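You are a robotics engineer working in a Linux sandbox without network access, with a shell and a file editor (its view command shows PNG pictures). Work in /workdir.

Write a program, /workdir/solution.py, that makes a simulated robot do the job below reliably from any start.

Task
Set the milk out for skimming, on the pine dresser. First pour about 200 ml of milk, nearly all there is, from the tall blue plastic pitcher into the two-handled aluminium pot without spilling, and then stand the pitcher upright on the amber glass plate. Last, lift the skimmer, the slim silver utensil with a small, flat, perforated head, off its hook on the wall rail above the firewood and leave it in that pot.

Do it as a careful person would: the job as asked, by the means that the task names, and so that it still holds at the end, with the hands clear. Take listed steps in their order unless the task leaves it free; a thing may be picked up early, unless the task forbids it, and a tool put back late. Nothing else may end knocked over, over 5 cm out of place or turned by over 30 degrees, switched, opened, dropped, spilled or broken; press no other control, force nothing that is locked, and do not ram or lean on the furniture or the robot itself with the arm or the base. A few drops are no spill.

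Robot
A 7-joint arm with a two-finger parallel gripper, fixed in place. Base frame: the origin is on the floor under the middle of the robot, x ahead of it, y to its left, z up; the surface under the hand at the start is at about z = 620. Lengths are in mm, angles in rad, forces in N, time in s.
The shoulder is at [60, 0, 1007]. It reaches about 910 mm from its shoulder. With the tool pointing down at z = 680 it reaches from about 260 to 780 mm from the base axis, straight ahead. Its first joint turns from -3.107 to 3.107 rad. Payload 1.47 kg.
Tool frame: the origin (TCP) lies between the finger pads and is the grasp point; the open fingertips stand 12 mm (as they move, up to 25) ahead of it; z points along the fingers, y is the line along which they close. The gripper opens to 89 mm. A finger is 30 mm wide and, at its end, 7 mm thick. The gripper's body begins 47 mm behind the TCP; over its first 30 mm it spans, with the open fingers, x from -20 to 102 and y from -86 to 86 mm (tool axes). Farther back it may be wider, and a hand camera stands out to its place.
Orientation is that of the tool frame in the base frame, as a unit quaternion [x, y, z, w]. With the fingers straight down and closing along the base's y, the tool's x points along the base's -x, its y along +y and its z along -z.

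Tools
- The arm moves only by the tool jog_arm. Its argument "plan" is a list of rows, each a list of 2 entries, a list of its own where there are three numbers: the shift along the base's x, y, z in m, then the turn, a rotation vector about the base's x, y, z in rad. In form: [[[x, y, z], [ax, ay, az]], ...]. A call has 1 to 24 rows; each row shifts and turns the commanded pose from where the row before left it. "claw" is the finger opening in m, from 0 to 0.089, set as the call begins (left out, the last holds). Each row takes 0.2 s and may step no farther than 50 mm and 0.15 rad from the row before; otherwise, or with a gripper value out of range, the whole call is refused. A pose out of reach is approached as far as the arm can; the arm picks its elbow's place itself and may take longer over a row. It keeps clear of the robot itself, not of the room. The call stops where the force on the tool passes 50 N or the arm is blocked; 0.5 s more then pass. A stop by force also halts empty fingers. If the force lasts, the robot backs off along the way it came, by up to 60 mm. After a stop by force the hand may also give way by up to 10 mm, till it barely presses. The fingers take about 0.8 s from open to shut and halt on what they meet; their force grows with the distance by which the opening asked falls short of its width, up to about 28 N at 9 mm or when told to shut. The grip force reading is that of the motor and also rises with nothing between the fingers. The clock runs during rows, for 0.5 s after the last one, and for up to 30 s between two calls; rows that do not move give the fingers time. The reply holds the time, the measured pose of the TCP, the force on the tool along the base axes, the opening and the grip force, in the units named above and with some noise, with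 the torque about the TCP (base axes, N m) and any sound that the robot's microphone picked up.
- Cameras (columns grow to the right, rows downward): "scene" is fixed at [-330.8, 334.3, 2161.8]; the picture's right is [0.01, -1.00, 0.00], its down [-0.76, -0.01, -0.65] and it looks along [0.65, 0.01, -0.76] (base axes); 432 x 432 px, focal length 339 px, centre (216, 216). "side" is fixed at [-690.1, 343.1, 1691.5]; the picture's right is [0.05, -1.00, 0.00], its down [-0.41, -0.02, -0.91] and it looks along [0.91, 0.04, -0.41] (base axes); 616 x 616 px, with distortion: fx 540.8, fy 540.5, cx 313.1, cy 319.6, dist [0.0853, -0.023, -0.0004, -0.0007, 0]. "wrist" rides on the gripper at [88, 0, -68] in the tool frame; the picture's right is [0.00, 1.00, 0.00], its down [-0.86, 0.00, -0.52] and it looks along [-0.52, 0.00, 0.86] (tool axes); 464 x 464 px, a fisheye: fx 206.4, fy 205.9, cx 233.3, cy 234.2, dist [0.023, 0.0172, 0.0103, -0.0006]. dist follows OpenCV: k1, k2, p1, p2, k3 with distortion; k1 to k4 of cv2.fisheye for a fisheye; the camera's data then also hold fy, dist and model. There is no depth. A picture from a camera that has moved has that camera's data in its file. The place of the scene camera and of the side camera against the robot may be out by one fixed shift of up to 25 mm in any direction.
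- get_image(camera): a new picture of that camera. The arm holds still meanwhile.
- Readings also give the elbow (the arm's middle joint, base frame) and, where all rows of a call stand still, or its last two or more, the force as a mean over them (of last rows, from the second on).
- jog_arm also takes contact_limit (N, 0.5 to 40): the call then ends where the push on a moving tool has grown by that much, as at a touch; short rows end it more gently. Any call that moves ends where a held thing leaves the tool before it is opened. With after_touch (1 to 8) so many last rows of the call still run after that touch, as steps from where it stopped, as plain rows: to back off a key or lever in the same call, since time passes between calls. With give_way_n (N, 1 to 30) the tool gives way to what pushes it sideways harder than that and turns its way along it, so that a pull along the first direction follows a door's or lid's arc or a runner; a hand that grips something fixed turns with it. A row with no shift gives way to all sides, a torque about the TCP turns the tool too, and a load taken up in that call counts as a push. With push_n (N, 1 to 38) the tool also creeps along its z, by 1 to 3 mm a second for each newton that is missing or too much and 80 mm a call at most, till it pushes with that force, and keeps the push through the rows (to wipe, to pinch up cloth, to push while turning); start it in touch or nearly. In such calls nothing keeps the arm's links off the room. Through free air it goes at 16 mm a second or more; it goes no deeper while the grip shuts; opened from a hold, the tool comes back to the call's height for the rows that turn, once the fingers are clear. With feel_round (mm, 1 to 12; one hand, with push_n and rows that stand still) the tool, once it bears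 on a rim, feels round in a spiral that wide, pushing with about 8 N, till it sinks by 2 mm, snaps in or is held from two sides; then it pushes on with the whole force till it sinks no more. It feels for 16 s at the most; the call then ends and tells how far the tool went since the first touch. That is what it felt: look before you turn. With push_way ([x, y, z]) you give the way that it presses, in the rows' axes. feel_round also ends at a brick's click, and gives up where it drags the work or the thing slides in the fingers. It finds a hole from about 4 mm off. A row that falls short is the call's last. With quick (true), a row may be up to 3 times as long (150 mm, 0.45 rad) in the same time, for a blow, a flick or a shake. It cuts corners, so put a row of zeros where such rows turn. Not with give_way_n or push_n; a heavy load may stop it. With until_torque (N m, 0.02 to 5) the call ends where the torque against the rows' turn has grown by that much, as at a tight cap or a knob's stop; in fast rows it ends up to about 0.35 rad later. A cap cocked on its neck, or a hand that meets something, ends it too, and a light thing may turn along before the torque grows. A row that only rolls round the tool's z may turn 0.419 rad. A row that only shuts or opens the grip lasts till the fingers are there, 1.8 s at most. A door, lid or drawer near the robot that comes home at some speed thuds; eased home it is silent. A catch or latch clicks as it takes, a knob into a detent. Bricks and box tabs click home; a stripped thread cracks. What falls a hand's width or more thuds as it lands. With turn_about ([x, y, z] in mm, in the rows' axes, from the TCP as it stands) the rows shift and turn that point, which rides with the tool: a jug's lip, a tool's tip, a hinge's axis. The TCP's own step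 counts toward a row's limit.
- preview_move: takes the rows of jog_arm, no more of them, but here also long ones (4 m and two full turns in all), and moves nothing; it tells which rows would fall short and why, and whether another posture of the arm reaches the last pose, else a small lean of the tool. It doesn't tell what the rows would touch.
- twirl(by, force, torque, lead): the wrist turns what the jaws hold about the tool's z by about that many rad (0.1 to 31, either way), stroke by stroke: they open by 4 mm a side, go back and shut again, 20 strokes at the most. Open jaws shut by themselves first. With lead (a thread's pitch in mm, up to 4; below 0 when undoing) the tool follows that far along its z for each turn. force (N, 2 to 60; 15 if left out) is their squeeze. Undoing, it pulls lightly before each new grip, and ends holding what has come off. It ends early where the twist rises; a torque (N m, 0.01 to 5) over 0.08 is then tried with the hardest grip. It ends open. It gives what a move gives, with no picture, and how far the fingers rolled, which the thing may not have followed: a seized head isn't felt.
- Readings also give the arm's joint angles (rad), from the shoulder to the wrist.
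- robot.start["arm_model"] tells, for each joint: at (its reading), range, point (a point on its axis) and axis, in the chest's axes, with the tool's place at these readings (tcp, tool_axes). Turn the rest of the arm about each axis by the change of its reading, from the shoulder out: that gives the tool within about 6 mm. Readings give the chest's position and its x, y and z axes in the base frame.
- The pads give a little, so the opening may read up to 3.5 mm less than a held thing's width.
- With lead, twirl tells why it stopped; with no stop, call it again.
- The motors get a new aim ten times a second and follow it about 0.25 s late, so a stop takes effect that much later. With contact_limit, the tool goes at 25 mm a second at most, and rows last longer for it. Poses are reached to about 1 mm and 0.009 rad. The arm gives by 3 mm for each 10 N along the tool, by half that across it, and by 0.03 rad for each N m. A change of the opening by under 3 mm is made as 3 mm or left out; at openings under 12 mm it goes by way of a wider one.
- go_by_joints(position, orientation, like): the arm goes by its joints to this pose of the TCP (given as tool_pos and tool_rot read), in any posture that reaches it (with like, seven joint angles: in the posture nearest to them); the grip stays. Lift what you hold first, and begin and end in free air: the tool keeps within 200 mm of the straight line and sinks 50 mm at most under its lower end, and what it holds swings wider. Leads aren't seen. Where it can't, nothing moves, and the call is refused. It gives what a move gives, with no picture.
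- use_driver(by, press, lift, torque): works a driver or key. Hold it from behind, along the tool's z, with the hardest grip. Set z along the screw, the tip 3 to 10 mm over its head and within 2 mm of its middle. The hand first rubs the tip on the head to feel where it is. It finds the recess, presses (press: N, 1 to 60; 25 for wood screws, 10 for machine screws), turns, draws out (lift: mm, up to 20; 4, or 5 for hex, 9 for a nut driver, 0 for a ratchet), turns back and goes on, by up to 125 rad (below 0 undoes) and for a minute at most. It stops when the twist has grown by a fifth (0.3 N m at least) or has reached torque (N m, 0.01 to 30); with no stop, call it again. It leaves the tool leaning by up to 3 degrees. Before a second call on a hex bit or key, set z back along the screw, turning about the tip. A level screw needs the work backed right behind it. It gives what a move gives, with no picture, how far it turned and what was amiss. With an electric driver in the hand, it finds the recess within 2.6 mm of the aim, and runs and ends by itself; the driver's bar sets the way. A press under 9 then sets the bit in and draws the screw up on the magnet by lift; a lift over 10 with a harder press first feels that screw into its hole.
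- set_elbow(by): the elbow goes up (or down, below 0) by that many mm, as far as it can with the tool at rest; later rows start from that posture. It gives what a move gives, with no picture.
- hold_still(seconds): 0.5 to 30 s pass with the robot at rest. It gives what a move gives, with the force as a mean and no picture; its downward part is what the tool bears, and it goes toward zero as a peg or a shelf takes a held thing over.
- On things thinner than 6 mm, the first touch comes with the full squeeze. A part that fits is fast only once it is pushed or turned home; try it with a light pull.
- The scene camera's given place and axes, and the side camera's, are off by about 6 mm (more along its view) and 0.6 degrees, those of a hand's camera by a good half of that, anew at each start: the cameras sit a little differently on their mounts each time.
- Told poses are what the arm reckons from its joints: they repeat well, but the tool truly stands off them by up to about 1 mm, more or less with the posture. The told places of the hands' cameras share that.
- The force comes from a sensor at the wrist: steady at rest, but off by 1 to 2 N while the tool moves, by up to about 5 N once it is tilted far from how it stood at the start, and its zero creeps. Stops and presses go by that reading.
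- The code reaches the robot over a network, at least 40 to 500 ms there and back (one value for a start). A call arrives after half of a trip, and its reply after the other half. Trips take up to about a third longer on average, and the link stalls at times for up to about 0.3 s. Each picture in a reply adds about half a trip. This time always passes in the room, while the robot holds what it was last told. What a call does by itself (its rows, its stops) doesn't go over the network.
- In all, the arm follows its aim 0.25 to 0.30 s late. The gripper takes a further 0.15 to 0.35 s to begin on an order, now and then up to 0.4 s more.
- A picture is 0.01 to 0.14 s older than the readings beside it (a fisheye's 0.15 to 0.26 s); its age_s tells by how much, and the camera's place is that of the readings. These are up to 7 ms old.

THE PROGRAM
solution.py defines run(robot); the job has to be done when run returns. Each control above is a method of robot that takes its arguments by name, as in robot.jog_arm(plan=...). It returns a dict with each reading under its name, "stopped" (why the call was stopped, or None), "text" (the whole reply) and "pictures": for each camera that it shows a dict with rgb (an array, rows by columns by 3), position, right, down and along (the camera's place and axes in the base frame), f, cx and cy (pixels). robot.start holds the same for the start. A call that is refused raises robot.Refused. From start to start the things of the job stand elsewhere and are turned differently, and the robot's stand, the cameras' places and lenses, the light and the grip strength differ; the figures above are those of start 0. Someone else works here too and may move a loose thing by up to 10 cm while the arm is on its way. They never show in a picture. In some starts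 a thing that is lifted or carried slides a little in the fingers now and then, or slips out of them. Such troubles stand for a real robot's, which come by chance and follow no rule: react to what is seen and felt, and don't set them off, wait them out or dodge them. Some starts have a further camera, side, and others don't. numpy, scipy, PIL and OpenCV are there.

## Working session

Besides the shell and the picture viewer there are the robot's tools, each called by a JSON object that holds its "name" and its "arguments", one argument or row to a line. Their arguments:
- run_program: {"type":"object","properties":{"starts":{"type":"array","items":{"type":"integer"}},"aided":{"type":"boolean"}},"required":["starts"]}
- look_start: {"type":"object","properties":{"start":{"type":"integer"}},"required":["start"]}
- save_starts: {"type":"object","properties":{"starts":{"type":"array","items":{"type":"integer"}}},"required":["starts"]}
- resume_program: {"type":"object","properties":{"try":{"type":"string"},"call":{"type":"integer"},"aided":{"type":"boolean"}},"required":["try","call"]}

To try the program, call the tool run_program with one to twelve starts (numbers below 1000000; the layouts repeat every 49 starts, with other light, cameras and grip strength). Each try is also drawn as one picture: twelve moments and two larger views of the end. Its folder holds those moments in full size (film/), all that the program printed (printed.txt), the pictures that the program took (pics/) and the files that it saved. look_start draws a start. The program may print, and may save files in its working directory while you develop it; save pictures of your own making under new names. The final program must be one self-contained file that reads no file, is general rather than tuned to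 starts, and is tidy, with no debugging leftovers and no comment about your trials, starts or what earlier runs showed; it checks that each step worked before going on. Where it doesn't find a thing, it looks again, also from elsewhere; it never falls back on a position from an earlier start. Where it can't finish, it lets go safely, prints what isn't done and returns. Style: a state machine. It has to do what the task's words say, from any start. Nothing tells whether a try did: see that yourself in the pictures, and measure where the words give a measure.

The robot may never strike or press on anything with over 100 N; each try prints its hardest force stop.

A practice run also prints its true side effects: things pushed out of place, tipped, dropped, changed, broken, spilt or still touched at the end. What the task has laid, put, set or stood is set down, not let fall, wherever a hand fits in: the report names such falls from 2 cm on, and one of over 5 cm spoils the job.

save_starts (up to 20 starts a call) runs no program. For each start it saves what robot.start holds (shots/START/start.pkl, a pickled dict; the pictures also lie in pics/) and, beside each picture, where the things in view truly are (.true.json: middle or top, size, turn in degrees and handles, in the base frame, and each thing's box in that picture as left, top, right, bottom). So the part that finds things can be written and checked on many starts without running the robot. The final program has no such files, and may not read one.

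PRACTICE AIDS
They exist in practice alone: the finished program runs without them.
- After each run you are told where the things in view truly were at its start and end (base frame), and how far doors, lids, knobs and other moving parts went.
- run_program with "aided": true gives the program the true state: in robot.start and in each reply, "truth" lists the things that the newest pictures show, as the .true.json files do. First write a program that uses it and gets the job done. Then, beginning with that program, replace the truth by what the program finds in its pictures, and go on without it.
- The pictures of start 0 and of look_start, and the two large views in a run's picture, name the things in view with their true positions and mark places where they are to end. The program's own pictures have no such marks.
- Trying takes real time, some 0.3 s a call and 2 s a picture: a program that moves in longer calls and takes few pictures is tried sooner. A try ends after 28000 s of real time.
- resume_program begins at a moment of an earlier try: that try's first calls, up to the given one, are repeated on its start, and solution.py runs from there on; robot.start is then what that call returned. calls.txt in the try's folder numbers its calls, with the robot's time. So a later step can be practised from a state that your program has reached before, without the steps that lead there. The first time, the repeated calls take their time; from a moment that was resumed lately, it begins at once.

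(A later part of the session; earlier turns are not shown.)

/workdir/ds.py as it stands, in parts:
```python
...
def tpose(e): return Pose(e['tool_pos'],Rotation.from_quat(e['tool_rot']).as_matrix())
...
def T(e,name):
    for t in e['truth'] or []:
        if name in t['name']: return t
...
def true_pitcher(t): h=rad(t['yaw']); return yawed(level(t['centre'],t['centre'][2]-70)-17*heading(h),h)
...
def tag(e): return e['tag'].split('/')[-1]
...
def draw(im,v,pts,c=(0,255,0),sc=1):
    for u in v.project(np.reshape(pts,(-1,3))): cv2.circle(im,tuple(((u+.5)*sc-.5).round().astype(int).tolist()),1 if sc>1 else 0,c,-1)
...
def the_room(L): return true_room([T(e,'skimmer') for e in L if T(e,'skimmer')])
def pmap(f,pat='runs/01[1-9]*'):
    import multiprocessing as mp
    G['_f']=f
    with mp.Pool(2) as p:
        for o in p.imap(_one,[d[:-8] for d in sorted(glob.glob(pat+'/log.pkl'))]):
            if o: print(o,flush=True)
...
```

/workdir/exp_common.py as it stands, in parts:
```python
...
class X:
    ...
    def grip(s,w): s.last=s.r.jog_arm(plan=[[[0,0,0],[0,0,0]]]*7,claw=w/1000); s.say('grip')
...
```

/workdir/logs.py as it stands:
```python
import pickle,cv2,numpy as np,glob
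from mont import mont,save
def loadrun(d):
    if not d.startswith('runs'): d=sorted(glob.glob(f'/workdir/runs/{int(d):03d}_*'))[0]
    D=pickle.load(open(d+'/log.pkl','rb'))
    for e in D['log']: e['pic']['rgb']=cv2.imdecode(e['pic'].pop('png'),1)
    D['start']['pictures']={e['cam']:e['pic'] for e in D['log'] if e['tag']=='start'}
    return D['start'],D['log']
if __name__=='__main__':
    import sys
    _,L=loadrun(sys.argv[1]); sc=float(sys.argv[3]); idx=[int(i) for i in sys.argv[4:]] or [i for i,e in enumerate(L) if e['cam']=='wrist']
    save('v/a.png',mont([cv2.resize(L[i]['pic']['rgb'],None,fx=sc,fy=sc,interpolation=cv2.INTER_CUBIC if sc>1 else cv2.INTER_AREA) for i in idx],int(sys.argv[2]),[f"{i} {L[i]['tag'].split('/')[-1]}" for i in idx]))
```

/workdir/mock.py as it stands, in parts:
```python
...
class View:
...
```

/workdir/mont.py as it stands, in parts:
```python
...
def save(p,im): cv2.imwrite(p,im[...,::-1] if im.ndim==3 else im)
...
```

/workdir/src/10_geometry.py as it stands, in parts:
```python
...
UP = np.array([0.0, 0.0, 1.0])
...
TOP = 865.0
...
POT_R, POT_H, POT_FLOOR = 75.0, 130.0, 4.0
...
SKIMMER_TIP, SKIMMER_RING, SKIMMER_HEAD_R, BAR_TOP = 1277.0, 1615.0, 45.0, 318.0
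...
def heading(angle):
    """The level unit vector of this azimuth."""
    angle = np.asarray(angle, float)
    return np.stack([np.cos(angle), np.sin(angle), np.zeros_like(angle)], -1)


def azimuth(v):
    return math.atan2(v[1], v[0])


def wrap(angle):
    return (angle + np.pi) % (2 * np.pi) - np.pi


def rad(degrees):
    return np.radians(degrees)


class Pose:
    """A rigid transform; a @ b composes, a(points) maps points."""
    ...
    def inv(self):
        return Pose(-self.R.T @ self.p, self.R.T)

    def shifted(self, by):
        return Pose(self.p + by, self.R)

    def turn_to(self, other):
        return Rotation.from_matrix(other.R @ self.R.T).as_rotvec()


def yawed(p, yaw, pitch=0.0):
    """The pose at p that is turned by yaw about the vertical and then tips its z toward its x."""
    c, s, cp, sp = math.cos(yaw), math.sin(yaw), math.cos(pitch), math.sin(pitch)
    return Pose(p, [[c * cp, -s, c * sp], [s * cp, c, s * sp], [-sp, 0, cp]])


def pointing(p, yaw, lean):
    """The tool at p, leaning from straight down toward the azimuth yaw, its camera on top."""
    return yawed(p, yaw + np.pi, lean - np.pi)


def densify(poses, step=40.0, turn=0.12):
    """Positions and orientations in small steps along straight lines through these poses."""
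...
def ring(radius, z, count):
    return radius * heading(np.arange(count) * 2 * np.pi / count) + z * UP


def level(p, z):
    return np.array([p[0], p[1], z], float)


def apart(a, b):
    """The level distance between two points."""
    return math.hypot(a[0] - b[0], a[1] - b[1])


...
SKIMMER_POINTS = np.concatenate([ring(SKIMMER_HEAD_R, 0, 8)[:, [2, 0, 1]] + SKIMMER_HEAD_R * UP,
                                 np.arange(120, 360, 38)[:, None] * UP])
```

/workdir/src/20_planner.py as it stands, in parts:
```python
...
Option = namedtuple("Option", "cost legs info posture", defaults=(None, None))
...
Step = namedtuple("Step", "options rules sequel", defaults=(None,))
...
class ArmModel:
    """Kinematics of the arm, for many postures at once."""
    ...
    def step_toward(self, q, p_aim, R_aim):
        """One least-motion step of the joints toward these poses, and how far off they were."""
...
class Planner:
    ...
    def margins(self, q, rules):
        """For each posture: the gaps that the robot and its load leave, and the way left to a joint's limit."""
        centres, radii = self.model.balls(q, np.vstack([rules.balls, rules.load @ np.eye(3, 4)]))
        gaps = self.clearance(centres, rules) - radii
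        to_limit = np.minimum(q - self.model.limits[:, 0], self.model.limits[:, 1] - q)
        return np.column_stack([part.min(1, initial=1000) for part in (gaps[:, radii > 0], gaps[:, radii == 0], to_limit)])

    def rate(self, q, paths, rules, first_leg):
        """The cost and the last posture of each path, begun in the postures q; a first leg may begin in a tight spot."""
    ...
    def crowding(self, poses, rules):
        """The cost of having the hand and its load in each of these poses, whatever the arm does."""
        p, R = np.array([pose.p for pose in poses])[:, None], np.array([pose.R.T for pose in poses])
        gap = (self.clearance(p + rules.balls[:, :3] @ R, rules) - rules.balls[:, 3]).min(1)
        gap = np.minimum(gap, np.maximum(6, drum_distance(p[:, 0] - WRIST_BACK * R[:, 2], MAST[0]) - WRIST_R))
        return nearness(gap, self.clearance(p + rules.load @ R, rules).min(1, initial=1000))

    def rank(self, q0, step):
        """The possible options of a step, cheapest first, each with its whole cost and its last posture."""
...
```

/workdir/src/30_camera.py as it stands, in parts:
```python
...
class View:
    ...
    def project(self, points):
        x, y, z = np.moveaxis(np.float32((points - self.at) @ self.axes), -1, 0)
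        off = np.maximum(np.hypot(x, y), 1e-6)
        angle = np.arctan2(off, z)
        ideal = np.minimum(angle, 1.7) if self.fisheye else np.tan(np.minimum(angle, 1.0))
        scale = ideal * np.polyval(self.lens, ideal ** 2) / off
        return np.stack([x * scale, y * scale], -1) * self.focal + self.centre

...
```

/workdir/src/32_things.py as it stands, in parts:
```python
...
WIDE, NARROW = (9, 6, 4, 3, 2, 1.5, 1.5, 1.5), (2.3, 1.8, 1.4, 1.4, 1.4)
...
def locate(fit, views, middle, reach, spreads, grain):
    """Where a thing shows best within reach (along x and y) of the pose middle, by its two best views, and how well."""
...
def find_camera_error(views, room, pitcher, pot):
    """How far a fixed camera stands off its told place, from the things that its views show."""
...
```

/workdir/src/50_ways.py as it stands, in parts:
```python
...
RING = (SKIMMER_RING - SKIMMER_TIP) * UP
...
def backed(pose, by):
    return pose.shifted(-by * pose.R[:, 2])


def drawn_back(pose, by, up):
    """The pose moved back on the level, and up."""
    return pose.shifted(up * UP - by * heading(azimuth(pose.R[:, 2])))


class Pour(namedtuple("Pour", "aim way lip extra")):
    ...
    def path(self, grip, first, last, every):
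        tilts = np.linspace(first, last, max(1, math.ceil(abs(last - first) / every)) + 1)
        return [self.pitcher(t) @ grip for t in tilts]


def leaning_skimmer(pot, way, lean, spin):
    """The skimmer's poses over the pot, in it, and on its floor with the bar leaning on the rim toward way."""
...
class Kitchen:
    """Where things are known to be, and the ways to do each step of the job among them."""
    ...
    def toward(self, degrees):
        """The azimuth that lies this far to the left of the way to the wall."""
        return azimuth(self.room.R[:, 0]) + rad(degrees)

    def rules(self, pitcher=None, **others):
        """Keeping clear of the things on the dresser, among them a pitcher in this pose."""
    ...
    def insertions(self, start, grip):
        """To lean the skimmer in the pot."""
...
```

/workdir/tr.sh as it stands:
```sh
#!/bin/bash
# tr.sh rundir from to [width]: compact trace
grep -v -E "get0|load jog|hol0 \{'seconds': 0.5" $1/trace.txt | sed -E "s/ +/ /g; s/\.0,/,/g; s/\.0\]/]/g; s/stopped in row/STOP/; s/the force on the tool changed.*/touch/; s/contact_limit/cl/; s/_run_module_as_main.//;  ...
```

{"name": "run_program", "arguments": {
  "starts": [88,111,115,133,145,100],
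  "aided": true
}}

```text
start 88: the program ran to its end; ended at 405 s after 264 calls; force stops 0; side effects: none; picture: runs/015_start88/film.png
truly, at the start (base frame, mm): water pitcher middle [666.0, 133.0, 935.0], turned -64.0 degrees; milk boiler middle [530.0, -197.0, 930.0], turned -13.0 degrees; amber plate middle [817.0, -31.0, 877.0], turned 45.0 degrees; skimmer middle [209.0, -747.0, 1453.0], turned -135.0 degrees; enamel mug middle [737.0, -173.0, 1239.0], turned -136.0 degrees; enamel mug middle [620.0, -291.0, 1239.0], turned -135.0 degrees; enamel mug middle [856.0, -57.0, 1239.0], turned -135.0 degrees
truly, at the end (base frame, mm): water pitcher middle [804.0, -17.0, 939.0], turned 135.0 degrees; milk boiler middle [530.0, -197.0, 930.0], turned -13.0 degrees; amber plate middle [817.0, -31.0, 877.0], turned 45.0 degrees; skimmer middle [499.0, -144.0, 994.0], turned -148.0 degrees; enamel mug middle [620.0, -291.0, 1239.0], turned -135.0 degrees; enamel mug middle [737.0, -173.0, 1239.0], turned -136.0 degrees; preserve jar middle [698.0, -212.0, 1550.0], turned -141.0 degrees; preserve jar middle [618.0, -294.0, 1575.0], turned -137.0 degrees; enamel mug middle [856.0, -57.0, 1239.0], turned -135.0 degrees; preserve jar middle [782.0, -128.0, 1550.0], turned -147.0 degrees
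truly, parts that move: dresser top drawer slides from 0 (shut) to 304 (open) mm: 0 at the start, 0 to 0 on the way, 0 at the end
the pitcher has slid in the fingers by up to 11 mm
126 ml poured at a tilt of 81 degrees
192 ml poured at a tilt of 88 degrees
done (about 192 ml poured)
calls 264 pics 62 cpu 46 t 405.2

start 111: the program ran to its end; ended at 825 s after 482 calls; force stops 0; side effects: none; picture: runs/015_start111/film.png
truly, at the start (base frame, mm): water pitcher middle [661.0, 136.0, 935.0], turned -50.0 degrees; milk boiler middle [604.0, -124.0, 930.0], turned 132.0 degrees; amber plate middle [853.0, -47.0, 877.0], turned 45.0 degrees; skimmer middle [244.0, -711.0, 1453.0], turned -135.0 degrees; enamel mug middle [655.0, -255.0, 1239.0], turned -135.0 degrees; enamel mug middle [772.0, -138.0, 1239.0], turned -136.0 degrees
truly, at the end (base frame, mm): water pitcher middle [707.0, 96.0, 935.0], turned -77.0 degrees; milk boiler middle [604.0, -124.0, 930.0], turned 132.0 degrees; amber plate middle [853.0, -47.0, 877.0], turned 45.0 degrees; skimmer middle [244.0, -711.0, 1453.0], turned -135.0 degrees; open tin of beeswax middle [853.0, 235.0, 876.0], turned 45.0 degrees; felt polishing pad middle [930.0, 157.0, 876.0]; enamel mug middle [892.0, -21.0, 1239.0], turned -135.0 degrees; enamel mug middle [772.0, -138.0, 1239.0], turned -136.0 degrees; dresser top drawer middle [867.0, 265.0, 729.0], slid to 0.0 (shut 0.0, open 304.0); enamel mug middle [1007.0, 97.0, 1239.0], turned -134.0 degrees; scrubbing brush middle [1051.0, 52.0, 882.0], turned 55.0 degrees; enamel mug middle [655.0, -255.0, 1239.0], turned -135.0 degrees
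truly, parts that move: dresser top drawer slides from 0 (shut) to 304 (open) mm: 0 at the start, 0 to 0 on the way, 0 at the end
135 ml poured at a tilt of 81 degrees
pour: the pot is not where it was
pour: the pot is not where it was
pour: the pot is not where it was
pour: the pot is not where it was
pour: the pot is not where it was
pour: the pot is not where it was
not done: pour the milk; stand the pitcher on the plate; leave the skimmer in the pot (about 135 ml poured)
calls 482 pics 98 cpu 62 t 825.3

start 115: the program ran to its end; ended at 374 s after 234 calls; force stops 0; side effects: none; picture: runs/015_start115/film.png
truly, at the start (base frame, mm): water pitcher middle [-11.0, 651.0, 935.0], turned -53.0 degrees; milk boiler middle [215.0, 371.0, 930.0], turned 25.0 degrees; amber plate middle [153.0, 747.0, 877.0], turned 135.0 degrees; skimmer middle [817.0, 138.0, 1453.0], turned -45.0 degrees
truly, at the end (base frame, mm): water pitcher middle [154.0, 728.0, 939.0], turned -91.0 degrees; milk boiler middle [215.0, 371.0, 930.0], turned 25.0 degrees; amber plate middle [153.0, 747.0, 877.0], turned 135.0 degrees; skimmer middle [260.0, 328.0, 994.0], turned 42.0 degrees; enamel mug middle [361.0, 549.0, 1239.0], turned -45.0 degrees; enamel mug middle [244.0, 666.0, 1239.0], turned -46.0 degrees; preserve jar middle [364.0, 547.0, 1575.0], turned -47.0 degrees; preserve jar middle [283.0, 627.0, 1550.0], turned -51.0 degrees
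truly, parts that move: dresser top drawer slides from 0 (shut) to 304 (open) mm: 0 at the start, 0 to 0 on the way, 0 at the end; lighter trigger slides from 0 (shut) to 4 (open) mm: -0 at the start, -0 to -0 on the way, -0 at the end
133 ml poured at a tilt of 81 degrees
201 ml poured at a tilt of 87 degrees
done (about 201 ml poured)
calls 234 pics 52 cpu 45 t 373.8

start 133: the program ran to its end; ended at 401 s after 242 calls; force stops 0; side effects: none; picture: runs/015_start133/film.png
truly, at the start (base frame, mm): water pitcher middle [-2.0, 489.0, 935.0], turned -133.0 degrees; milk boiler middle [209.0, 366.0, 930.0], turned 67.0 degrees; amber plate middle [145.0, 699.0, 877.0], turned 63.0 degrees; skimmer middle [817.0, 138.0, 1453.0], turned -45.0 degrees
truly, at the end (base frame, mm): water pitcher middle [142.0, 682.0, 939.0], turned -90.0 degrees; milk boiler middle [209.0, 366.0, 930.0], turned 67.0 degrees; amber plate middle [145.0, 699.0, 877.0], turned 63.0 degrees; skimmer middle [252.0, 321.0, 994.0], turned 48.0 degrees; enamel mug middle [361.0, 549.0, 1239.0], turned -45.0 degrees; enamel mug middle [244.0, 666.0, 1239.0], turned -46.0 degrees; preserve jar middle [364.0, 547.0, 1575.0], turned -47.0 degrees; preserve jar middle [283.0, 627.0, 1550.0], turned -51.0 degrees; enamel mug middle [128.0, 786.0, 1239.0], turned -45.0 degrees
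truly, parts that move: dresser top drawer slides from 0 (shut) to 304 (open) mm: 0 at the start, 0 to 0 on the way, 0 at the end
129 ml poured at a tilt of 81 degrees
209 ml poured at a tilt of 88 degrees
done (about 209 ml poured)
calls 242 pics 54 cpu 47 t 400.3

start 145: the program ran to its end; ended at 422 s after 234 calls; force stops 0; side effects: none; picture: runs/015_start145/film.png
truly, at the start (base frame, mm): water pitcher middle [647.0, 58.0, 935.0], turned 49.0 degrees; milk boiler middle [518.0, -118.0, 930.0], turned 45.0 degrees; amber plate middle [801.0, -47.0, 877.0], turned 45.0 degrees; skimmer middle [244.0, -711.0, 1453.0], turned -135.0 degrees; enamel mug middle [655.0, -255.0, 1239.0], turned -135.0 degrees; enamel mug middle [772.0, -138.0, 1239.0], turned -136.0 degrees
truly, at the end (base frame, mm): water pitcher middle [790.0, -35.0, 939.0], turned 135.0 degrees; milk boiler middle [518.0, -118.0, 930.0], turned 45.0 degrees; amber plate middle [801.0, -47.0, 877.0], turned 45.0 degrees; skimmer middle [564.0, -76.0, 993.0], turned -48.0 degrees; enamel mug middle [655.0, -255.0, 1239.0], turned -135.0 degrees; enamel mug middle [772.0, -138.0, 1239.0], turned -136.0 degrees; preserve jar middle [653.0, -258.0, 1575.0], turned -137.0 degrees; preserve jar middle [733.0, -177.0, 1550.0], turned -141.0 degrees; enamel mug middle [892.0, -21.0, 1239.0], turned -135.0 degrees; preserve jar middle [817.0, -93.0, 1550.0], turned -147.0 degrees
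truly, parts that move: dresser top drawer slides from 0 (shut) to 304 (open) mm: 0 at the start, 0 to 0 on the way, 0 at the end
127 ml poured at a tilt of 81 degrees
207 ml poured at a tilt of 88 degrees
done (about 207 ml poured)
calls 234 pics 52 cpu 32 t 421.7

start 100: the program ran to its end; ended at 424 s after 268 calls; force stops 0; side effects: none; picture: runs/015_start100/film.png
truly, at the start (base frame, mm): water pitcher middle [399.0, 608.0, 935.0], turned -179.0 degrees; milk boiler middle [548.0, 252.0, 930.0], turned 58.0 degrees; amber plate middle [649.0, 531.0, 877.0], turned 98.0 degrees; skimmer middle [726.0, -380.0, 1453.0], turned -90.0 degrees
truly, at the end (base frame, mm): water pitcher middle [632.0, 535.0, 939.0], turned -179.0 degrees; milk boiler middle [548.0, 252.0, 930.0], turned 58.0 degrees; amber plate middle [649.0, 531.0, 877.0], turned 98.0 degrees; skimmer middle [726.0, -380.0, 1453.0], turned -90.0 degrees; iron skillet middle [726.0, -180.0, 1454.0], turned -90.0 degrees; copper pan middle [725.0, -580.0, 1474.0], turned -90.0 degrees; jam spoon middle [725.0, -780.0, 1465.0], turned -90.0 degrees
truly, parts that move: dresser top drawer slides from 0 (shut) to 304 (open) mm: 0 at the start, 0 to 0 on the way, 0 at the end
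the pitcher has slid in the fingers by up to 36 mm
the pitcher has slid in the fingers by up to 30 mm
132 ml poured at a tilt of 81 degrees
195 ml poured at a tilt of 87 degrees
the pitcher has slid in the fingers by up to 11 mm
take_skimmer: it found no way there; nothing moved
bring_skimmer: no clear way to the pot
bring_skimmer: no clear way to the pot
bring_skimmer: no clear way to the pot
bring_skimmer: no clear way to the pot
bring_skimmer: no clear way to the pot
bring_skimmer: no clear way to the pot
not done: leave the skimmer in the pot (about 195 ml poured)
calls 267 pics 66 cpu 54 t 423.7
```

```bash
cd /workdir; cat > t1.py <<'EOF'
from ds import *
def f(n,L,me):
    room=the_room(L); E=[e for e in L if e['cam']!='wrist']; o=[]
    t=[T(e,'boiler') for e in L if T(e,'boiler')][0]; pot=Pose(level(t['centre'],TOP)); pit=true_pitcher([T(e,'pitcher') for e in L if T(e,'pitcher')][0])
    for cam in ('scene','side'):
        C=[e for e in E if e['cam']==cam]
        if not C: continue
        err=find_camera_error([View(e['pic']) for e in C[:2]],room,pit,pot); s=f'\n  {cam} err{err} '
        for e in C[:9]:
            v=View(e['pic'],err); foot,fit=locate(pot_fit,[v],pot,(115,115),NARROW,30); f0=locate(pot_fit,[v],pot,(6,6),NARROW,30)[1]
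            s+=f'{tag(e)[:4]}:{apart(foot,pot.p):.0f}/{fit*100:.0f}/{f0*100:.0f} '
        o.append(s)
    return ''.join(o)
pmap(f,'runs/01[35]*')
EOF
python t1.py; ./tr.sh runs/015_start100 195 270 | cut -c1-170
```

```text
013/62  
  scene err[ -7.6  21.8 -11.8] star:2/67/64 take:2/87/85 brin:1/54/53 pour:135/23/7 pour:76/22/6 brin:3/58/57 
  side err[-5.5 21.5  7.1] star:1/61/61 take:1/61/61 brin:3/49/49 pour:4/37/37 pour:5/35/36 brin:1/57/57 
013/69  
  scene err[-7.1 25.3  6.9] star:1/90/83 take:2/78/75 brin:3/75/75 pour:73/28/26 pour:145/29/19 brin:0/35/32 
  side err[-7.4 27.9 -0.6] star:1/55/55 take:1/55/55 brin:2/21/22 pour:2/21/22 pour:3/21/21 brin:1/51/51 
013/76  
  scene err[ -1.1 -22.6 -14.5] star:1/74/74 take:2/73/74 brin:1/77/77 pour:1/77/77 pour:1/74/74 brin:125/17/22 
  side err[ -6.7 -17.7   6.7] star:1/70/70 take:1/74/74 brin:1/74/74 pour:3/40/40 pour:3/39/39 brin:2/64/64 
013/88  
  scene err[-27.7   7.4   3.2] star:1/79/79 
  side err[-18.9  13.6   4. ] star:1/53/53 
015/100 
  scene err[-11.8 -11.8   0.2] star:2/86/83 take:1/61/60 brin:1/45/45 brin:3/26/26 pour:89/22/24 pour:116/22/29 reco:2/81/78 reco:2/81/74 reco:2/81/75 
  side err[-16.7 -13.1  -2.9] star:1/66/66 take:1/67/67 brin:2/34/34 brin:4/24/24 pour:2/31/31 pour:3/29/29 reco:1/64/64 reco:1/64/64 reco:1/64/64 
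015/111 
  scene err[ -2.4  14.5 -11.4] star:1/78/77 take:0/75/74 brin:1/75/75 pour:2/38/38 pour:96/37/38 brin:2/70/70 pour:95/35/36 brin:2/69/69 pour:97/34/36 
  side err[ 7.9 25.1 -3.4] star:1/55/55 take:1/55/55 brin:124/33/6 pour:2/24/25 pour:1/24/24 brin:44/23/11 pour:1/26/26 brin:47/22/13 pour:1/27/27 
015/115 
  scene err[ -1.  -18.1   8.9] star:3/89/89 take:3/91/91 brin:123/28/10 pour:3/50/50 pour:3/48/48 brin:4/67/65 
  side err[-10.8  -0.1  -9.3] star:2/81/80 take:2/82/82 brin:3/40/40 pour:3/37/37 pour:3/37/37 brin:3/66/66 
015/133 
  scene err[-12.5  -7.5 -20.6] star:1/85/79 take:1/82/77 brin:1/82/76 pour:145/14/9 pour:115/15/9 brin:2/59/56 
  side err[-15.6   4.6  -2.4] star:2/81/80 take:2/82/82 brin:0/42/42 pour:3/37/37 pour:3/38/38 brin:2/68/68 
015/145 
  scene err[ 9.6 -9.5  1.1] star:2/84/84 take:2/79/79 brin:2/40/39 pour:2/30/28 pour:2/29/27 brin:2/71/69 
  side err[ 3.2 -4.3  7.2] star:0/60/60 take:0/63/63 brin:0/61/61 pour:2/35/35 pour:2/34/34 brin:0/59/59 
015/88  
  scene err[-27.8   7.1   2.7] star:1/79/79 take:1/79/79 brin:72/31/27 brin:86/29/21 pour:71/31/29 pour:71/30/29 brin:1/47/47 
  side err[-19.2  14.6   4.9] star:1/53/53 take:1/57/56 brin:1/63/63 brin:1/62/62 pour:3/47/47 pour:3/45/45 brin:1/32/32 
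196 t288 stand_on_plate/carry jog2 p[456. 491. 998.] w8.2 g27.0 F[0.4, 0.1, -1.5] 
 pit [521, 482, 975] yaw 172.0 tilt 0 z [905, 1046]
199 t291 stand_on_plate/carry jog2 p[493. 506. 998.] w8.2 g27.8 F[0.5, 0.2, -1.3] 
 pit [559, 500, 975] yaw 174.0 tilt 0 z [905, 1046]
202 t294 stand_on_plate/carry jog2 p[528. 520. 998.] w8.2 g27.3 F[0.2, 0.1, -1.3] 
 pit [594, 517, 976] yaw 177.0 tilt 0 z [906, 1046]
205 t296 stand_on_plate/carry jog2 p[565. 533. 998.] w8.2 g28.1 F[0.2, 0.2, -1.6] 
 pit [631, 534, 975] yaw -179.0 tilt 0 z [905, 1046]
210 t300 set_down/lower jog2 p[566. 534. 982.] w8.2 g28.1 F[0.5, -0.2, -1.2] 
 pit [632, 534, 959] yaw -180.0 tilt 0 z [888, 1029]
211 t303 set_down/lower jog14 {'cl': 2.5} p[565. 534. 961.] w8.2 g28.4 F[0.4, 0.7, 0.1] STOP 12: touch
 pit [632, 535, 939] yaw -180.0 tilt 0 z [869, 1010]
212 t306 release/set_opening jog6 {'claw': 0.04} p[566. 534. 961.] w40.2 g0.0 F[0.5, 0.06, 0.25] 
213 t308 set_down/release jog6 p[506. 532. 971.] w40.2 g0.1 F[0.3, -0.5, 0] 
214 t311 survey jog15 {'claw': 0.089} p[ 334. 389. 1200.] w88.9 g0.1 F[0.2, 0.1, 0.3] 
217 t315 survey jog4 {'claw': 0.089} p[ 417. 261. 1200.] w88.9 g0.2 F[0.1, 0, -0.1] 
220 t324 take_skimmer/take_posture jog11 p[ 327. -24. 1229.] w88.9 g0.1 F[0.2, -0.1, 0.2] 
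221 t326 release/set_opening jog6 {'claw': 0.04} p[ 327. -24. 1230.] w40.2 g0.1 F[0.06, -0.16, 0.09] 
222 t330 recover jog6 {'cl': 8} p[ 296. -42. 1290.] w40.2 g0.1 F[0.1, 0.3, -0.4] 
223 t334 survey jog15 {'claw': 0.089} p[ 335. 388. 1200.] w88.9 g0.1 F[0.7, 0.3, 0] 
226 t336 survey jog4 {'claw': 0.089} p[ 417. 258. 1199.] w88.9 g0.1 F[0.2, 0, 0.5] 
229 t344 take_skimmer/take_posture jog10 p[ 326. -24. 1230.] w88.9 g0.1 F[-0.2, -0.2, 0.5] 
230 t351 take_posture/take_posture go_0 {'position': [326.4, -23.9, 1229.3], 'like': [1.497, -0.925, -0.569, 1.686, -0.569, 2.215, -2.374], 'orientati
231 t357 take_skimmer/sight_skimmer jog24 {'claw': 0.089} p[ 471. -276. 1397.] w88.9 g0.0 F[0, -0.1, 0.2] 
232 t359 take_skimmer/sight_skimmer jog6 {'claw': 0.089} p[ 506. -339. 1439.] w88.9 g0.1 F[0.2, 0.5, -0.1] 
235 t377 plan/take_posture jog17 p[ 358. 208. 1220.] w88.9 g0.0 F[0.1, -0.1, 0.6] 
236 t379 take_posture/take_posture go_0 {'position': [357.5583422480436, 208.61573508088685, 1220], 'like': [1.2385761846739907, -0.768852617116906, -
237 t384 take_skimmer jog24 {'claw': 0.06} p[ 660. -372. 1444.] w59.7 g0.1 F[0.2, 0.3, 0.5] 
240 t387 take_skimmer jog4 {'claw': 0.06} p[ 702. -375. 1456.] w59.7 g0.1 F[0.4, 0.3, 0.2] 
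243 t390 take_skimmer/grasp jog3 {'cl': 6} p[ 721. -379. 1461.] w59.7 g0.1 F[0.2, 0.3, 0.3] 
244 t392 grasp/set_opening jog6 {'claw': 0.0} p[ 721. -379. 1461.] w18.3 g28.1 F[0.41, 0.1, 0.32] 
245 t398 unhook jog24 {'cl': 6} p[ 622. -379. 1485.] w18.3 g27.6 F[0.4, 0.4, -0.3] 
 skimmer [626, -379, 1476] yaw -90.0 tilt 8 z [1301, 1652]
246 t401 unhook jog9 {'cl': 6} p[ 574. -380. 1464.] w18.3 g27.6 F[-0.3, 0, -0.2] 
 skimmer [578, -380, 1455] yaw -90.0 tilt 8 z [1279, 1631]
249 t404 recover jog1 {'cl': 8} p[ 574. -381. 1464.] w18.3 g28.0 F[0.21, 0.05, -0.45] 
252 t405 recover jog1 {'cl': 8} p[ 574. -381. 1464.] w18.3 g27.5 F[0.21, 0.08, -0.48] 
255 t407 recover jog1 {'cl': 8} p[ 574. -381. 1464.] w18.3 g27.8 F[0.2, 0.05, -0.53] 
258 t408 recover jog1 {'cl': 8} p[ 574. -381. 1464.] w18.3 g28.3 F[0.18, 0.07, -0.52] 
261 t410 recover jog1 {'cl': 8} p[ 574. -381. 1464.] w18.3 g27.5 F[0.15, 0.06, -0.55] 
264 t417 let_go/hang_back jog24 {'cl': 8} p[ 675. -379. 1478.] w18.3 g28.4 F[-0.5, 0.6, -0.2] 
 skimmer [678, -379, 1469] yaw -91.0 tilt 11 z [1295, 1644]
265 t419 let_go/hang_back jog10 {'cl': 8} p[ 721. -378. 1461.] w18.3 g28.0 F[0, -0.7, 0.6] 
 skimmer [726, -378, 1453] yaw -92.0 tilt 1 z [1276, 1630]
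266 t422 release/set_opening jog6 {'claw': 0.04} p[ 722. -377. 1461.] w40.6 g0.0 F[0.15, 0.23, 0.32] 
 skimmer [726, -380, 1453] yaw -90.0 tilt 0 z [1277, 1629]
267 t424 hang_back/release jog6 p[ 654. -367. 1443.] w40.6 g0.1 F[0.6, 0.3, 0.4] 
```

```bash
cd /workdir && cat > t2.py <<'EOF'
from ds import *
s,L=loadrun('runs/015_start111'); E=[e for e in L if e['cam']!='wrist' and tag(e)=='pour'][2:4]
t=[T(e,'boiler') for e in L if T(e,'boiler')][0]; pot=Pose(level(t['centre'],TOP)); ims=[]
for e,err in zip(E,([-2.4,14.5,-11.4],[7.9,25.1,-3.4])):
    v=View(e['pic'],err); foot,fit=locate(pot_fit,[v],pot,(115,115),NARROW,30); im=cv2.resize(e['pic']['rgb'],None,fx=5,fy=5,interpolation=cv2.INTER_CUBIC)
    draw(im,v,foot+ring(POT_R,POT_H,48),(255,0,0),5); draw(im,v,pot(ring(POT_R,POT_H,48)),(0,255,0),5); c=(v.project(pot((0,0,130))[None])[0]*5).astype(int); ims.append(im[c[1]-250:c[1]+250,c[0]-250:c[0]+250])
save('v/a.png',np.hstack(ims))
EOF
python t2.py
cat > t3.py <<'EOF'
from ds import *
exec(open('src/40_arm.py').read()); exec(open('src/50_ways.py').read())
s,L=loadrun('runs/015_start100'); K=Kitchen(ArmModel(s)); K.planner.room=the_room(L)
t=[T(e,'boiler') for e in L if T(e,'boiler')][0]; K.pot=yawed(level(t['centre'],TOP),rad(t['yaw'])); K.pitcher=true_pitcher([T(e,'pitcher') for e in L if T(e,'pitcher')][-1]); K.plate=level([T(e,'plate') for e in L if T(e,'plate')][0]['centre'],TOP)
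K.skimmer=K.room@Pose((402,-520,SKIMMER_TIP))
e=[e for e in L if tag(e)=='unhook'][0]; q=np.array(e['q']); print(q, K.room.inv()(K.pot.p), K.room.inv()(K.model.shoulder))
sk=K.skimmer@yawed(RING+(-125,0,0),0,rad(8))@Pose(-RING); grip=sk.inv()@tpose(e); print(grip.p, np.degrees(np.arccos(-grip.R[2,2])))
st=K.insertions(tpose(e),grip); P=K.planner
cost=np.array([o.cost for o in st.options]); Q=np.array([q]*len(cost))
for leg,r in enumerate(st.rules):
    on=np.flatnonzero(cost<1000); m,Q[on]=P.rate(Q[on],[st.options[i].legs[leg] for i in on],r,leg==0); cost[on]+=m; print(leg,(cost<1000).sum(),np.sort(cost)[:6])
    if not (cost<1000).any(): break
EOF
python t3.py
```

```text
[ 1.4 -1.  -1.2  1.4 -1.1  0.3  0. ] [224. 112. 865.] [-263.8 -140.1 1007. ]
[ -5.6  -0.6 184.6] 104.04068906286388
0 39 [2.1 2.1 2.2 2.3 2.4 2.5]
1 0 [1008.5 1009.  1009.2 1009.2 1009.4 1009.5]
```

View /workdir/v/a.png

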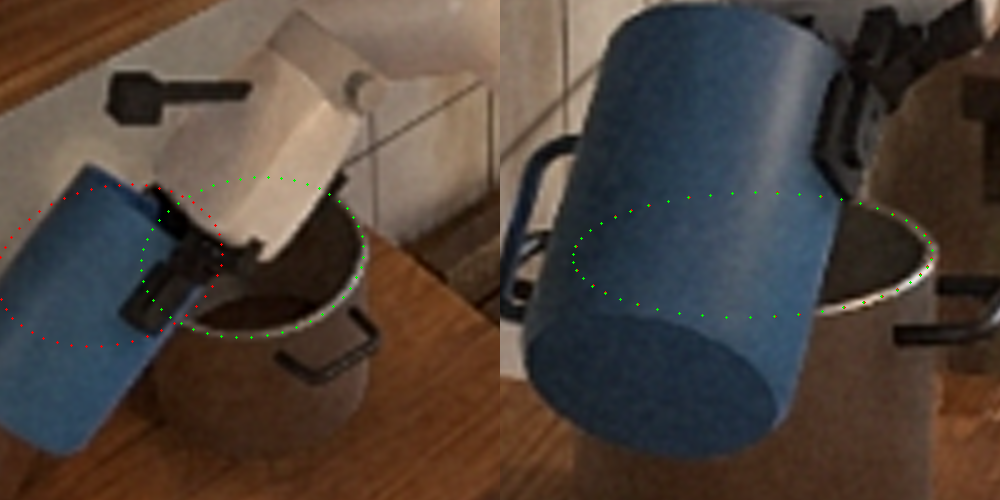

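```bash
cd /workdir && cat >> t3.py <<'EOF'
np.set_printoptions(precision=2)
print(K.model.limits.T)
cost=np.array([o.cost for o in st.options]); Q=np.array([q]*len(cost)); m,Q=P.rate(Q,[o.legs[0] for o in st.options],st.rules[0],True); cost+=m
for i in np.argsort(cost)[:39:4]:
    o=st.options[i]; qq=Q[i:i+1]; out=[]
    for p,R in zip(*densify(o.legs[1],30,.1)):
        for _ in range(4): qq,off=K.model.step_toward(qq,p[None],R[None])
        out.append(np.r_[P.margins(qq,st.rules[1])[0],off])
    print(round(cost[i],1),np.degrees(np.arccos(o.info.R[2,2])).round(),np.degrees(wrap(azimuth(o.info.R[:,2])-K.toward(0))).round(),np.min(out,0),np.max(out,0)[3].round(1),qq[0])
EOF
python t3.py; grep -n "^236\|^230\|^237" runs/015_start100/trace.txt | cut -c1-420
```

```text
[ 1.4 -1.  -1.2  1.4 -1.1  0.3  0. ] [224. 112. 865.] [-263.8 -140.1 1007. ]
[ -5.6  -0.6 184.6] 104.04068906286388
0 39 [2.1 2.1 2.2 2.3 2.4 2.5]
1 0 [1008.5 1009.  1009.2 1009.2 1009.4 1009.5]
[[-3.05 -2.02 -3.05 -0.05 -3.05 -1.66 -3.05]
 [ 3.05  2.06  3.05  3.16  3.05  3.11  3.05]]
2.1 42.0 120.0 [-30.62  14.02  -0.07   0.  ] 0.0 [ 0.26  0.66  0.45  2.41 -0.03 -1.73 -1.04]
2.4 42.0 135.0 [-22.81  14.02  -0.12   0.  ] 0.0 [ 0.61  0.59 -0.15  2.44 -0.32 -1.78 -0.65]
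2.5 34.0 135.0 [-12.14  18.83  -0.09   0.  ] 0.0 [ 0.55  0.54 -0.05  2.48 -0.27 -1.75 -0.56]
2.8 27.0 135.0 [-2.54  6.57 -0.08  0.  ] 0.0 [ 0.77  0.52 -0.26  2.49 -0.17 -1.74 -0.33]
3.0 27.0 120.0 [-13.78   6.57  -0.06   0.  ] 0.0 [ 0.13  0.67  0.68  2.4   0.06 -1.72 -0.92]
3.3 20.0 120.0 [-1.7  -0.28 -0.03  0.  ] 0.0 [ 0.42  0.54  0.36  2.41  0.2  -1.69 -0.6 ]
3.6 20.0 -105.0 [-21.82  12.09   0.34   0.  ] 0.0 [ 2.31 -1.2  -2.21  2.13 -1.52 -1.32  0.03]
6.6 20.0 105.0 [-5.14 -0.28 -0.15  0.  ] 0.0 [ 0.22  0.8   0.8   2.17  0.37 -1.81 -1.02]
10.8 34.0 90.0 [-12.14  18.83   0.59   0.  ] 0.0 [-1.44 -1.04  2.23  2.07  1.22 -1.07 -0.56]
12.2 20.0 90.0 [ 4.45 -0.28  0.79  0.  ] 0.0 [-1.31 -1.18  2.06  2.02  1.42 -0.87 -0.4 ]
271:230 t351 take_posture/take_posture go_0 {'position': [326.4, -23.9, 1229.3], 'like': [1.497, -0.925, -0.569, 1.686, -0.569, 2.215, -2.374], 'orientation': [0.000999999500000375, 0.999999500000375, 0.0, 0.0]} p[ 327.  -24. 1229.] w88.9 g0.0 F[0.1, -0.4, 0.3] T[0.06, 0.01, 0.0]   
277:236 t379 take_posture/take_posture go_0 {'position': [357.5583422480436, 208.61573508088685, 1220.0], 'like': [1.2385761846739907, -0.768852617116906, -0.29981751324141076, 2.097851537010223, -0.43046451759231547, 1.3083979838639976, 0.4377040731634616], 'orientation': [0.9311715926189066, 0.2567725978210846, 0.24950667625703837, -0.06880201022460104]} p[ 358.  208. 1220.] w88.9 g0.1 F[0.3, -0.2, 0.1] T[0.03, 0.0
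278:237 t384 take_skimmer jog24 {'claw': 0.06} p[ 660. -372. 1444.] w59.7 g0.1 F[0.2, 0.3, 0.5] T[0.04, 0.06, -0.06]   
```

```bash
cd /workdir && cat > t3.py <<'EOF'
from ds import *
exec(open('src/40_arm.py').read()); exec(open('src/50_ways.py').read())
np.set_printoptions(precision=2)
s,L=loadrun('runs/015_start100'); K=Kitchen(ArmModel(s)); K.planner.room=the_room(L)
t=[T(e,'boiler') for e in L if T(e,'boiler')][0]; K.pot=yawed(level(t['centre'],TOP),rad(t['yaw'])); K.pitcher=true_pitcher([T(e,'pitcher') for e in L if T(e,'pitcher')][-1]); K.plate=level([T(e,'plate') for e in L if T(e,'plate')][0]['centre'],TOP)
K.skimmer=K.room@Pose((402,-520,SKIMMER_TIP))
e=[e for e in L if tag(e)=='unhook'][0]; q=np.array(e['q']); start=tpose(e); P=K.planner
sk=K.skimmer@yawed(RING+(-125,0,0),0,rad(8))@Pose(-RING); grip=sk.inv()@start
bare=K.rules(K.pitcher); loaded=bare._replace(load=grip.inv()(SKIMMER_POINTS))
C=list(itertools.product(range(-30, 121, 15), range(-135, 181, 45), (42, 34, 27, 20)))
paths=[[p @ grip for p in leaning_skimmer(K.pot.p, K.toward(f - sp), rad(l), rad(sp))] for f,sp,l in C]
cr=np.array([P.crowding([path[k] for path in paths], rules) for k, rules in ((0, loaded),(1,loaded), (2, loaded), (3, bare))]).T
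print('pot yaw in room',t['yaw']-np.degrees(K.toward(0)))
for i in np.argsort(cr.sum(1))[:25]: print(C[i],cr[i])
EOF
python t3.py
```

```text
pot yaw in room 58.0
(0, 180, 20) [0.   2.37 0.71 1.4 ]
(15, 180, 20) [0.   2.37 1.04 2.39]
(-15, 135, 27) [0.   2.97 2.46 4.4 ]
(-15, 180, 20) [0.   2.37 3.14 5.44]
(15, -135, 27) [0.   2.13 4.09 5.43]
(0, -135, 27) [0.   2.13 5.91 8.08]
(15, -90, 34) [0.   4.75 4.95 7.77]
(45, -90, 34) [0.   4.75 4.95 7.77]
(30, -90, 34) [0.   4.75 4.95 7.77]
(15, -90, 27) [0.   5.08 7.17 5.75]
(30, -90, 27) [0.   5.08 7.17 5.75]
(45, -90, 27) [0.   5.08 7.17 5.75]
(30, 180, 20) [0.   7.06 4.73 6.24]
(0, -90, 34) [0.87 4.75 4.95 7.77]
(0, -90, 27) [0.87 5.08 7.17 5.75]
(-15, -90, 27) [6.07 5.41 7.17 5.75]
(-30, 90, 27) [ 0.    4.93 11.85  8.51]
(-15, -90, 34) [12.35  9.72 10.51  7.77]
(30, -135, 20) [   0.      3.14 1010.58    1.43]
(0, -135, 20) [   0.      3.14 1010.58    1.43]
(15, -135, 20) [   0.      3.14 1010.58    1.43]
(-15, 135, 20) [   0.      4.02 1011.09    1.95]
(-30, 135, 20) [   0.      4.02 1011.09    1.95]
(90, 0, 27) [1010.26    0.01    2.11    5.35]
(90, 0, 34) [1010.26    0.01    1.94    6.45]
```

```bash
cd /workdir && cat > t3.py <<'EOF'
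from ds import *
exec(open('src/40_arm.py').read()); exec(open('src/50_ways.py').read())
np.set_printoptions(precision=2)
s,L=loadrun('runs/015_start100'); K=Kitchen(ArmModel(s)); K.planner.room=the_room(L)
t=[T(e,'boiler') for e in L if T(e,'boiler')][0]; K.pot=yawed(level(t['centre'],TOP),rad(t['yaw'])); K.pitcher=true_pitcher([T(e,'pitcher') for e in L if T(e,'pitcher')][-1]); K.plate=level([T(e,'plate') for e in L if T(e,'plate')][0]['centre'],TOP)
K.skimmer=K.room@Pose((402,-520,SKIMMER_TIP))
e=[e for e in L if tag(e)=='unhook'][0]; q=np.array(e['q']); start=tpose(e); P=K.planner
sk=K.skimmer@yawed(RING+(-125,0,0),0,rad(8))@Pose(-RING); grip=sk.inv()@start
bare=K.rules(K.pitcher); loaded=bare._replace(load=grip.inv()(SKIMMER_POINTS))
t0=time.time(); st=K.insertions(start,grip); t1=time.time(); P.rank(q,st); print('now',t1-t0,time.time()-t1)
t0=time.time()
C=list(itertools.product(range(-30, 121, 15), range(-90, 91, 15), (42, 34, 27, 20),(0,16)))
paths=[[p.shifted(a*heading(K.toward(f-sp+90))*np.sign(np.sin(rad(f-sp)))) @ grip for p in leaning_skimmer(K.pot.p, K.toward(f - sp), rad(l), rad(sp))] for f,sp,l,a in C]
t1=time.time()
cr=np.array([P.crowding([path[k] for path in paths], rules) for k, rules in ((0, loaded),(1,loaded), (2, loaded), (3, bare))]).T
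print(t1-t0,time.time()-t1)
for i in np.argsort(cr.sum(1))[:25]:
    above,inside,near,rest=paths[i]; o=[]
    turned = Rotation.from_rotvec(start.turn_to(above) / 2).as_matrix() @ start.R
    V=[[]]+[[Pose(K.room((x, -150, (start.p[2] + above.p[2]) / 2 + 20)), turned)] for x in (60, 170)]+[[pointing(K.room((x,y,1330)),K.toward(tn),rad(l))] for x,y,tn,l in ((170,-330,-20,65),(170,-330,0,65),(120,-200,0,65),(170,-150,20,60))]
    away = backed(rest, 55).shifted(10 * UP)
    O=[Option(0,[[start, *via, above.shifted(20 * UP), above], [above, inside, near],[near, rest, away, drawn_back(away, 115, 50)]],j) for j,via in enumerate(V)]
    print(C[i],cr[i],[(o.info,round(float(o.cost),1),round(float(qq[5]),1)) for o,qq in P.rank(q,Step(O,[loaded,loaded,bare]))])
EOF
python t3.py
```

```text
now 0.08174705505371094 0.3615736961364746
0.20342540740966797 0.1642758846282959
(15, -90, 34, 16) [0.   1.08 1.44 3.88] [(3, 7.4, 1.4), (5, 10.2, 1.3), (4, 11.4, 1.4), (6, 24.9, 1.4)]
(0, -90, 34, 16) [0.   1.08 1.44 3.88] [(3, 5.6, 1.7), (5, 5.7, 1.7), (4, 5.9, 1.7), (6, 7.4, 1.7)]
(30, -90, 34, 16) [0.   1.08 1.44 3.88] []
(45, -90, 34, 16) [0.   2.07 2.3  3.88] []
(-15, -90, 34, 16) [2.04 1.08 1.44 3.88] [(5, 8.0, 2.1), (4, 8.7, 2.0), (3, 8.9, 2.0), (6, 14.1, 2.0)]
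(45, -75, 34, 16) [0.   1.47 3.15 4.46] []
(15, -75, 34, 16) [0.   1.47 3.15 4.46] [(3, 8.2, 1.1), (5, 8.4, 1.1), (4, 8.7, 1.2), (6, 11.3, 1.2)]
(30, -75, 34, 16) [0.   1.47 3.15 4.46] [(3, 15.7, 0.8), (5, 24.3, 0.8), (4, 24.5, 0.9), (6, 39.9, 1.0)]
(15, -90, 27, 16) [0.   1.29 5.84 2.6 ] [(3, 10.5, 1.4), (5, 13.9, 1.3), (4, 14.3, 1.5), (6, 28.8, 1.4)]
(30, -90, 27, 16) [0.   1.29 5.84 2.6 ] []
(0, -90, 27, 16) [0.   1.29 5.84 2.6 ] [(3, 9.4, 1.7), (5, 9.5, 1.7), (4, 9.8, 1.7), (6, 13.1, 1.7)]
(-15, -90, 27, 16) [1.23 1.29 5.84 2.6 ] [(3, 10.6, 2.1), (5, 10.7, 2.1), (4, 10.7, 2.0), (6, 15.0, 2.0)]
(-30, 90, 34, 16) [0.   1.49 3.29 6.27] [(5, 23.4, 1.7)]
(0, -75, 34, 16) [2.12 1.47 3.15 4.46] [(5, 10.1, 1.5), (4, 11.9, 1.5), (3, 13.3, 1.5)]
(45, -90, 27, 16) [0.   2.96 6.06 2.6 ] []
(-30, 90, 27, 16) [0.   1.52 7.9  3.7 ] [(3, 19.2, 2.4), (6, 20.4, 2.5), (4, 21.3, 2.5), (5, 25.8, 2.6)]
(30, -60, 34, 16) [0.   1.5  6.36 7.42] [(3, 15.9, 0.7), (5, 18.5, 0.6), (4, 18.6, 0.7), (0, 25.4, -1.5), (6, 31.4, 0.7)]
(45, -60, 34, 16) [0.   1.5  6.36 7.42] [(2, 20.6, -1.2), (1, 21.5, -1.3), (6, 32.8, -1.3)]
(105, 0, 34, 16) [2.72 1.69 4.1  6.91] [(6, 14.1, 1.1), (2, 14.1, 1.2), (0, 14.1, 1.2), (1, 14.1, 1.1), (4, 14.1, 1.1), (5, 14.2, 1.1), (3, 14.2, 1.2)]
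(90, 0, 34, 16) [3.5  1.5  4.1  6.91] [(0, 15.6, 0.8), (2, 15.7, 0.8), (4, 15.7, 0.8), (1, 15.7, 0.8), (5, 15.7, 0.8), (6, 18.2, 0.8), (3, 18.7, 0.8)]
(-15, 90, 27, 16) [0.   1.52 7.9  7.12] [(3, 25.6, 1.9), (4, 28.3, 1.9), (5, 28.3, 1.8), (6, 30.1, 1.9)]
(15, -90, 34, 0) [0.   4.75 4.95 7.77] [(3, 14.3, 1.4), (5, 17.2, 1.3), (4, 18.9, 1.4), (6, 32.1, 1.4)]
(45, -90, 34, 0) [0.   4.75 4.95 7.77] []
(30, -90, 34, 0) [0.   4.75 4.95 7.77] []
(15, -60, 34, 16) [2.21 1.5  6.36 7.42] [(5, 16.3, 0.9), (4, 19.7, 1.0), (1, 20.3, 0.9)]
```

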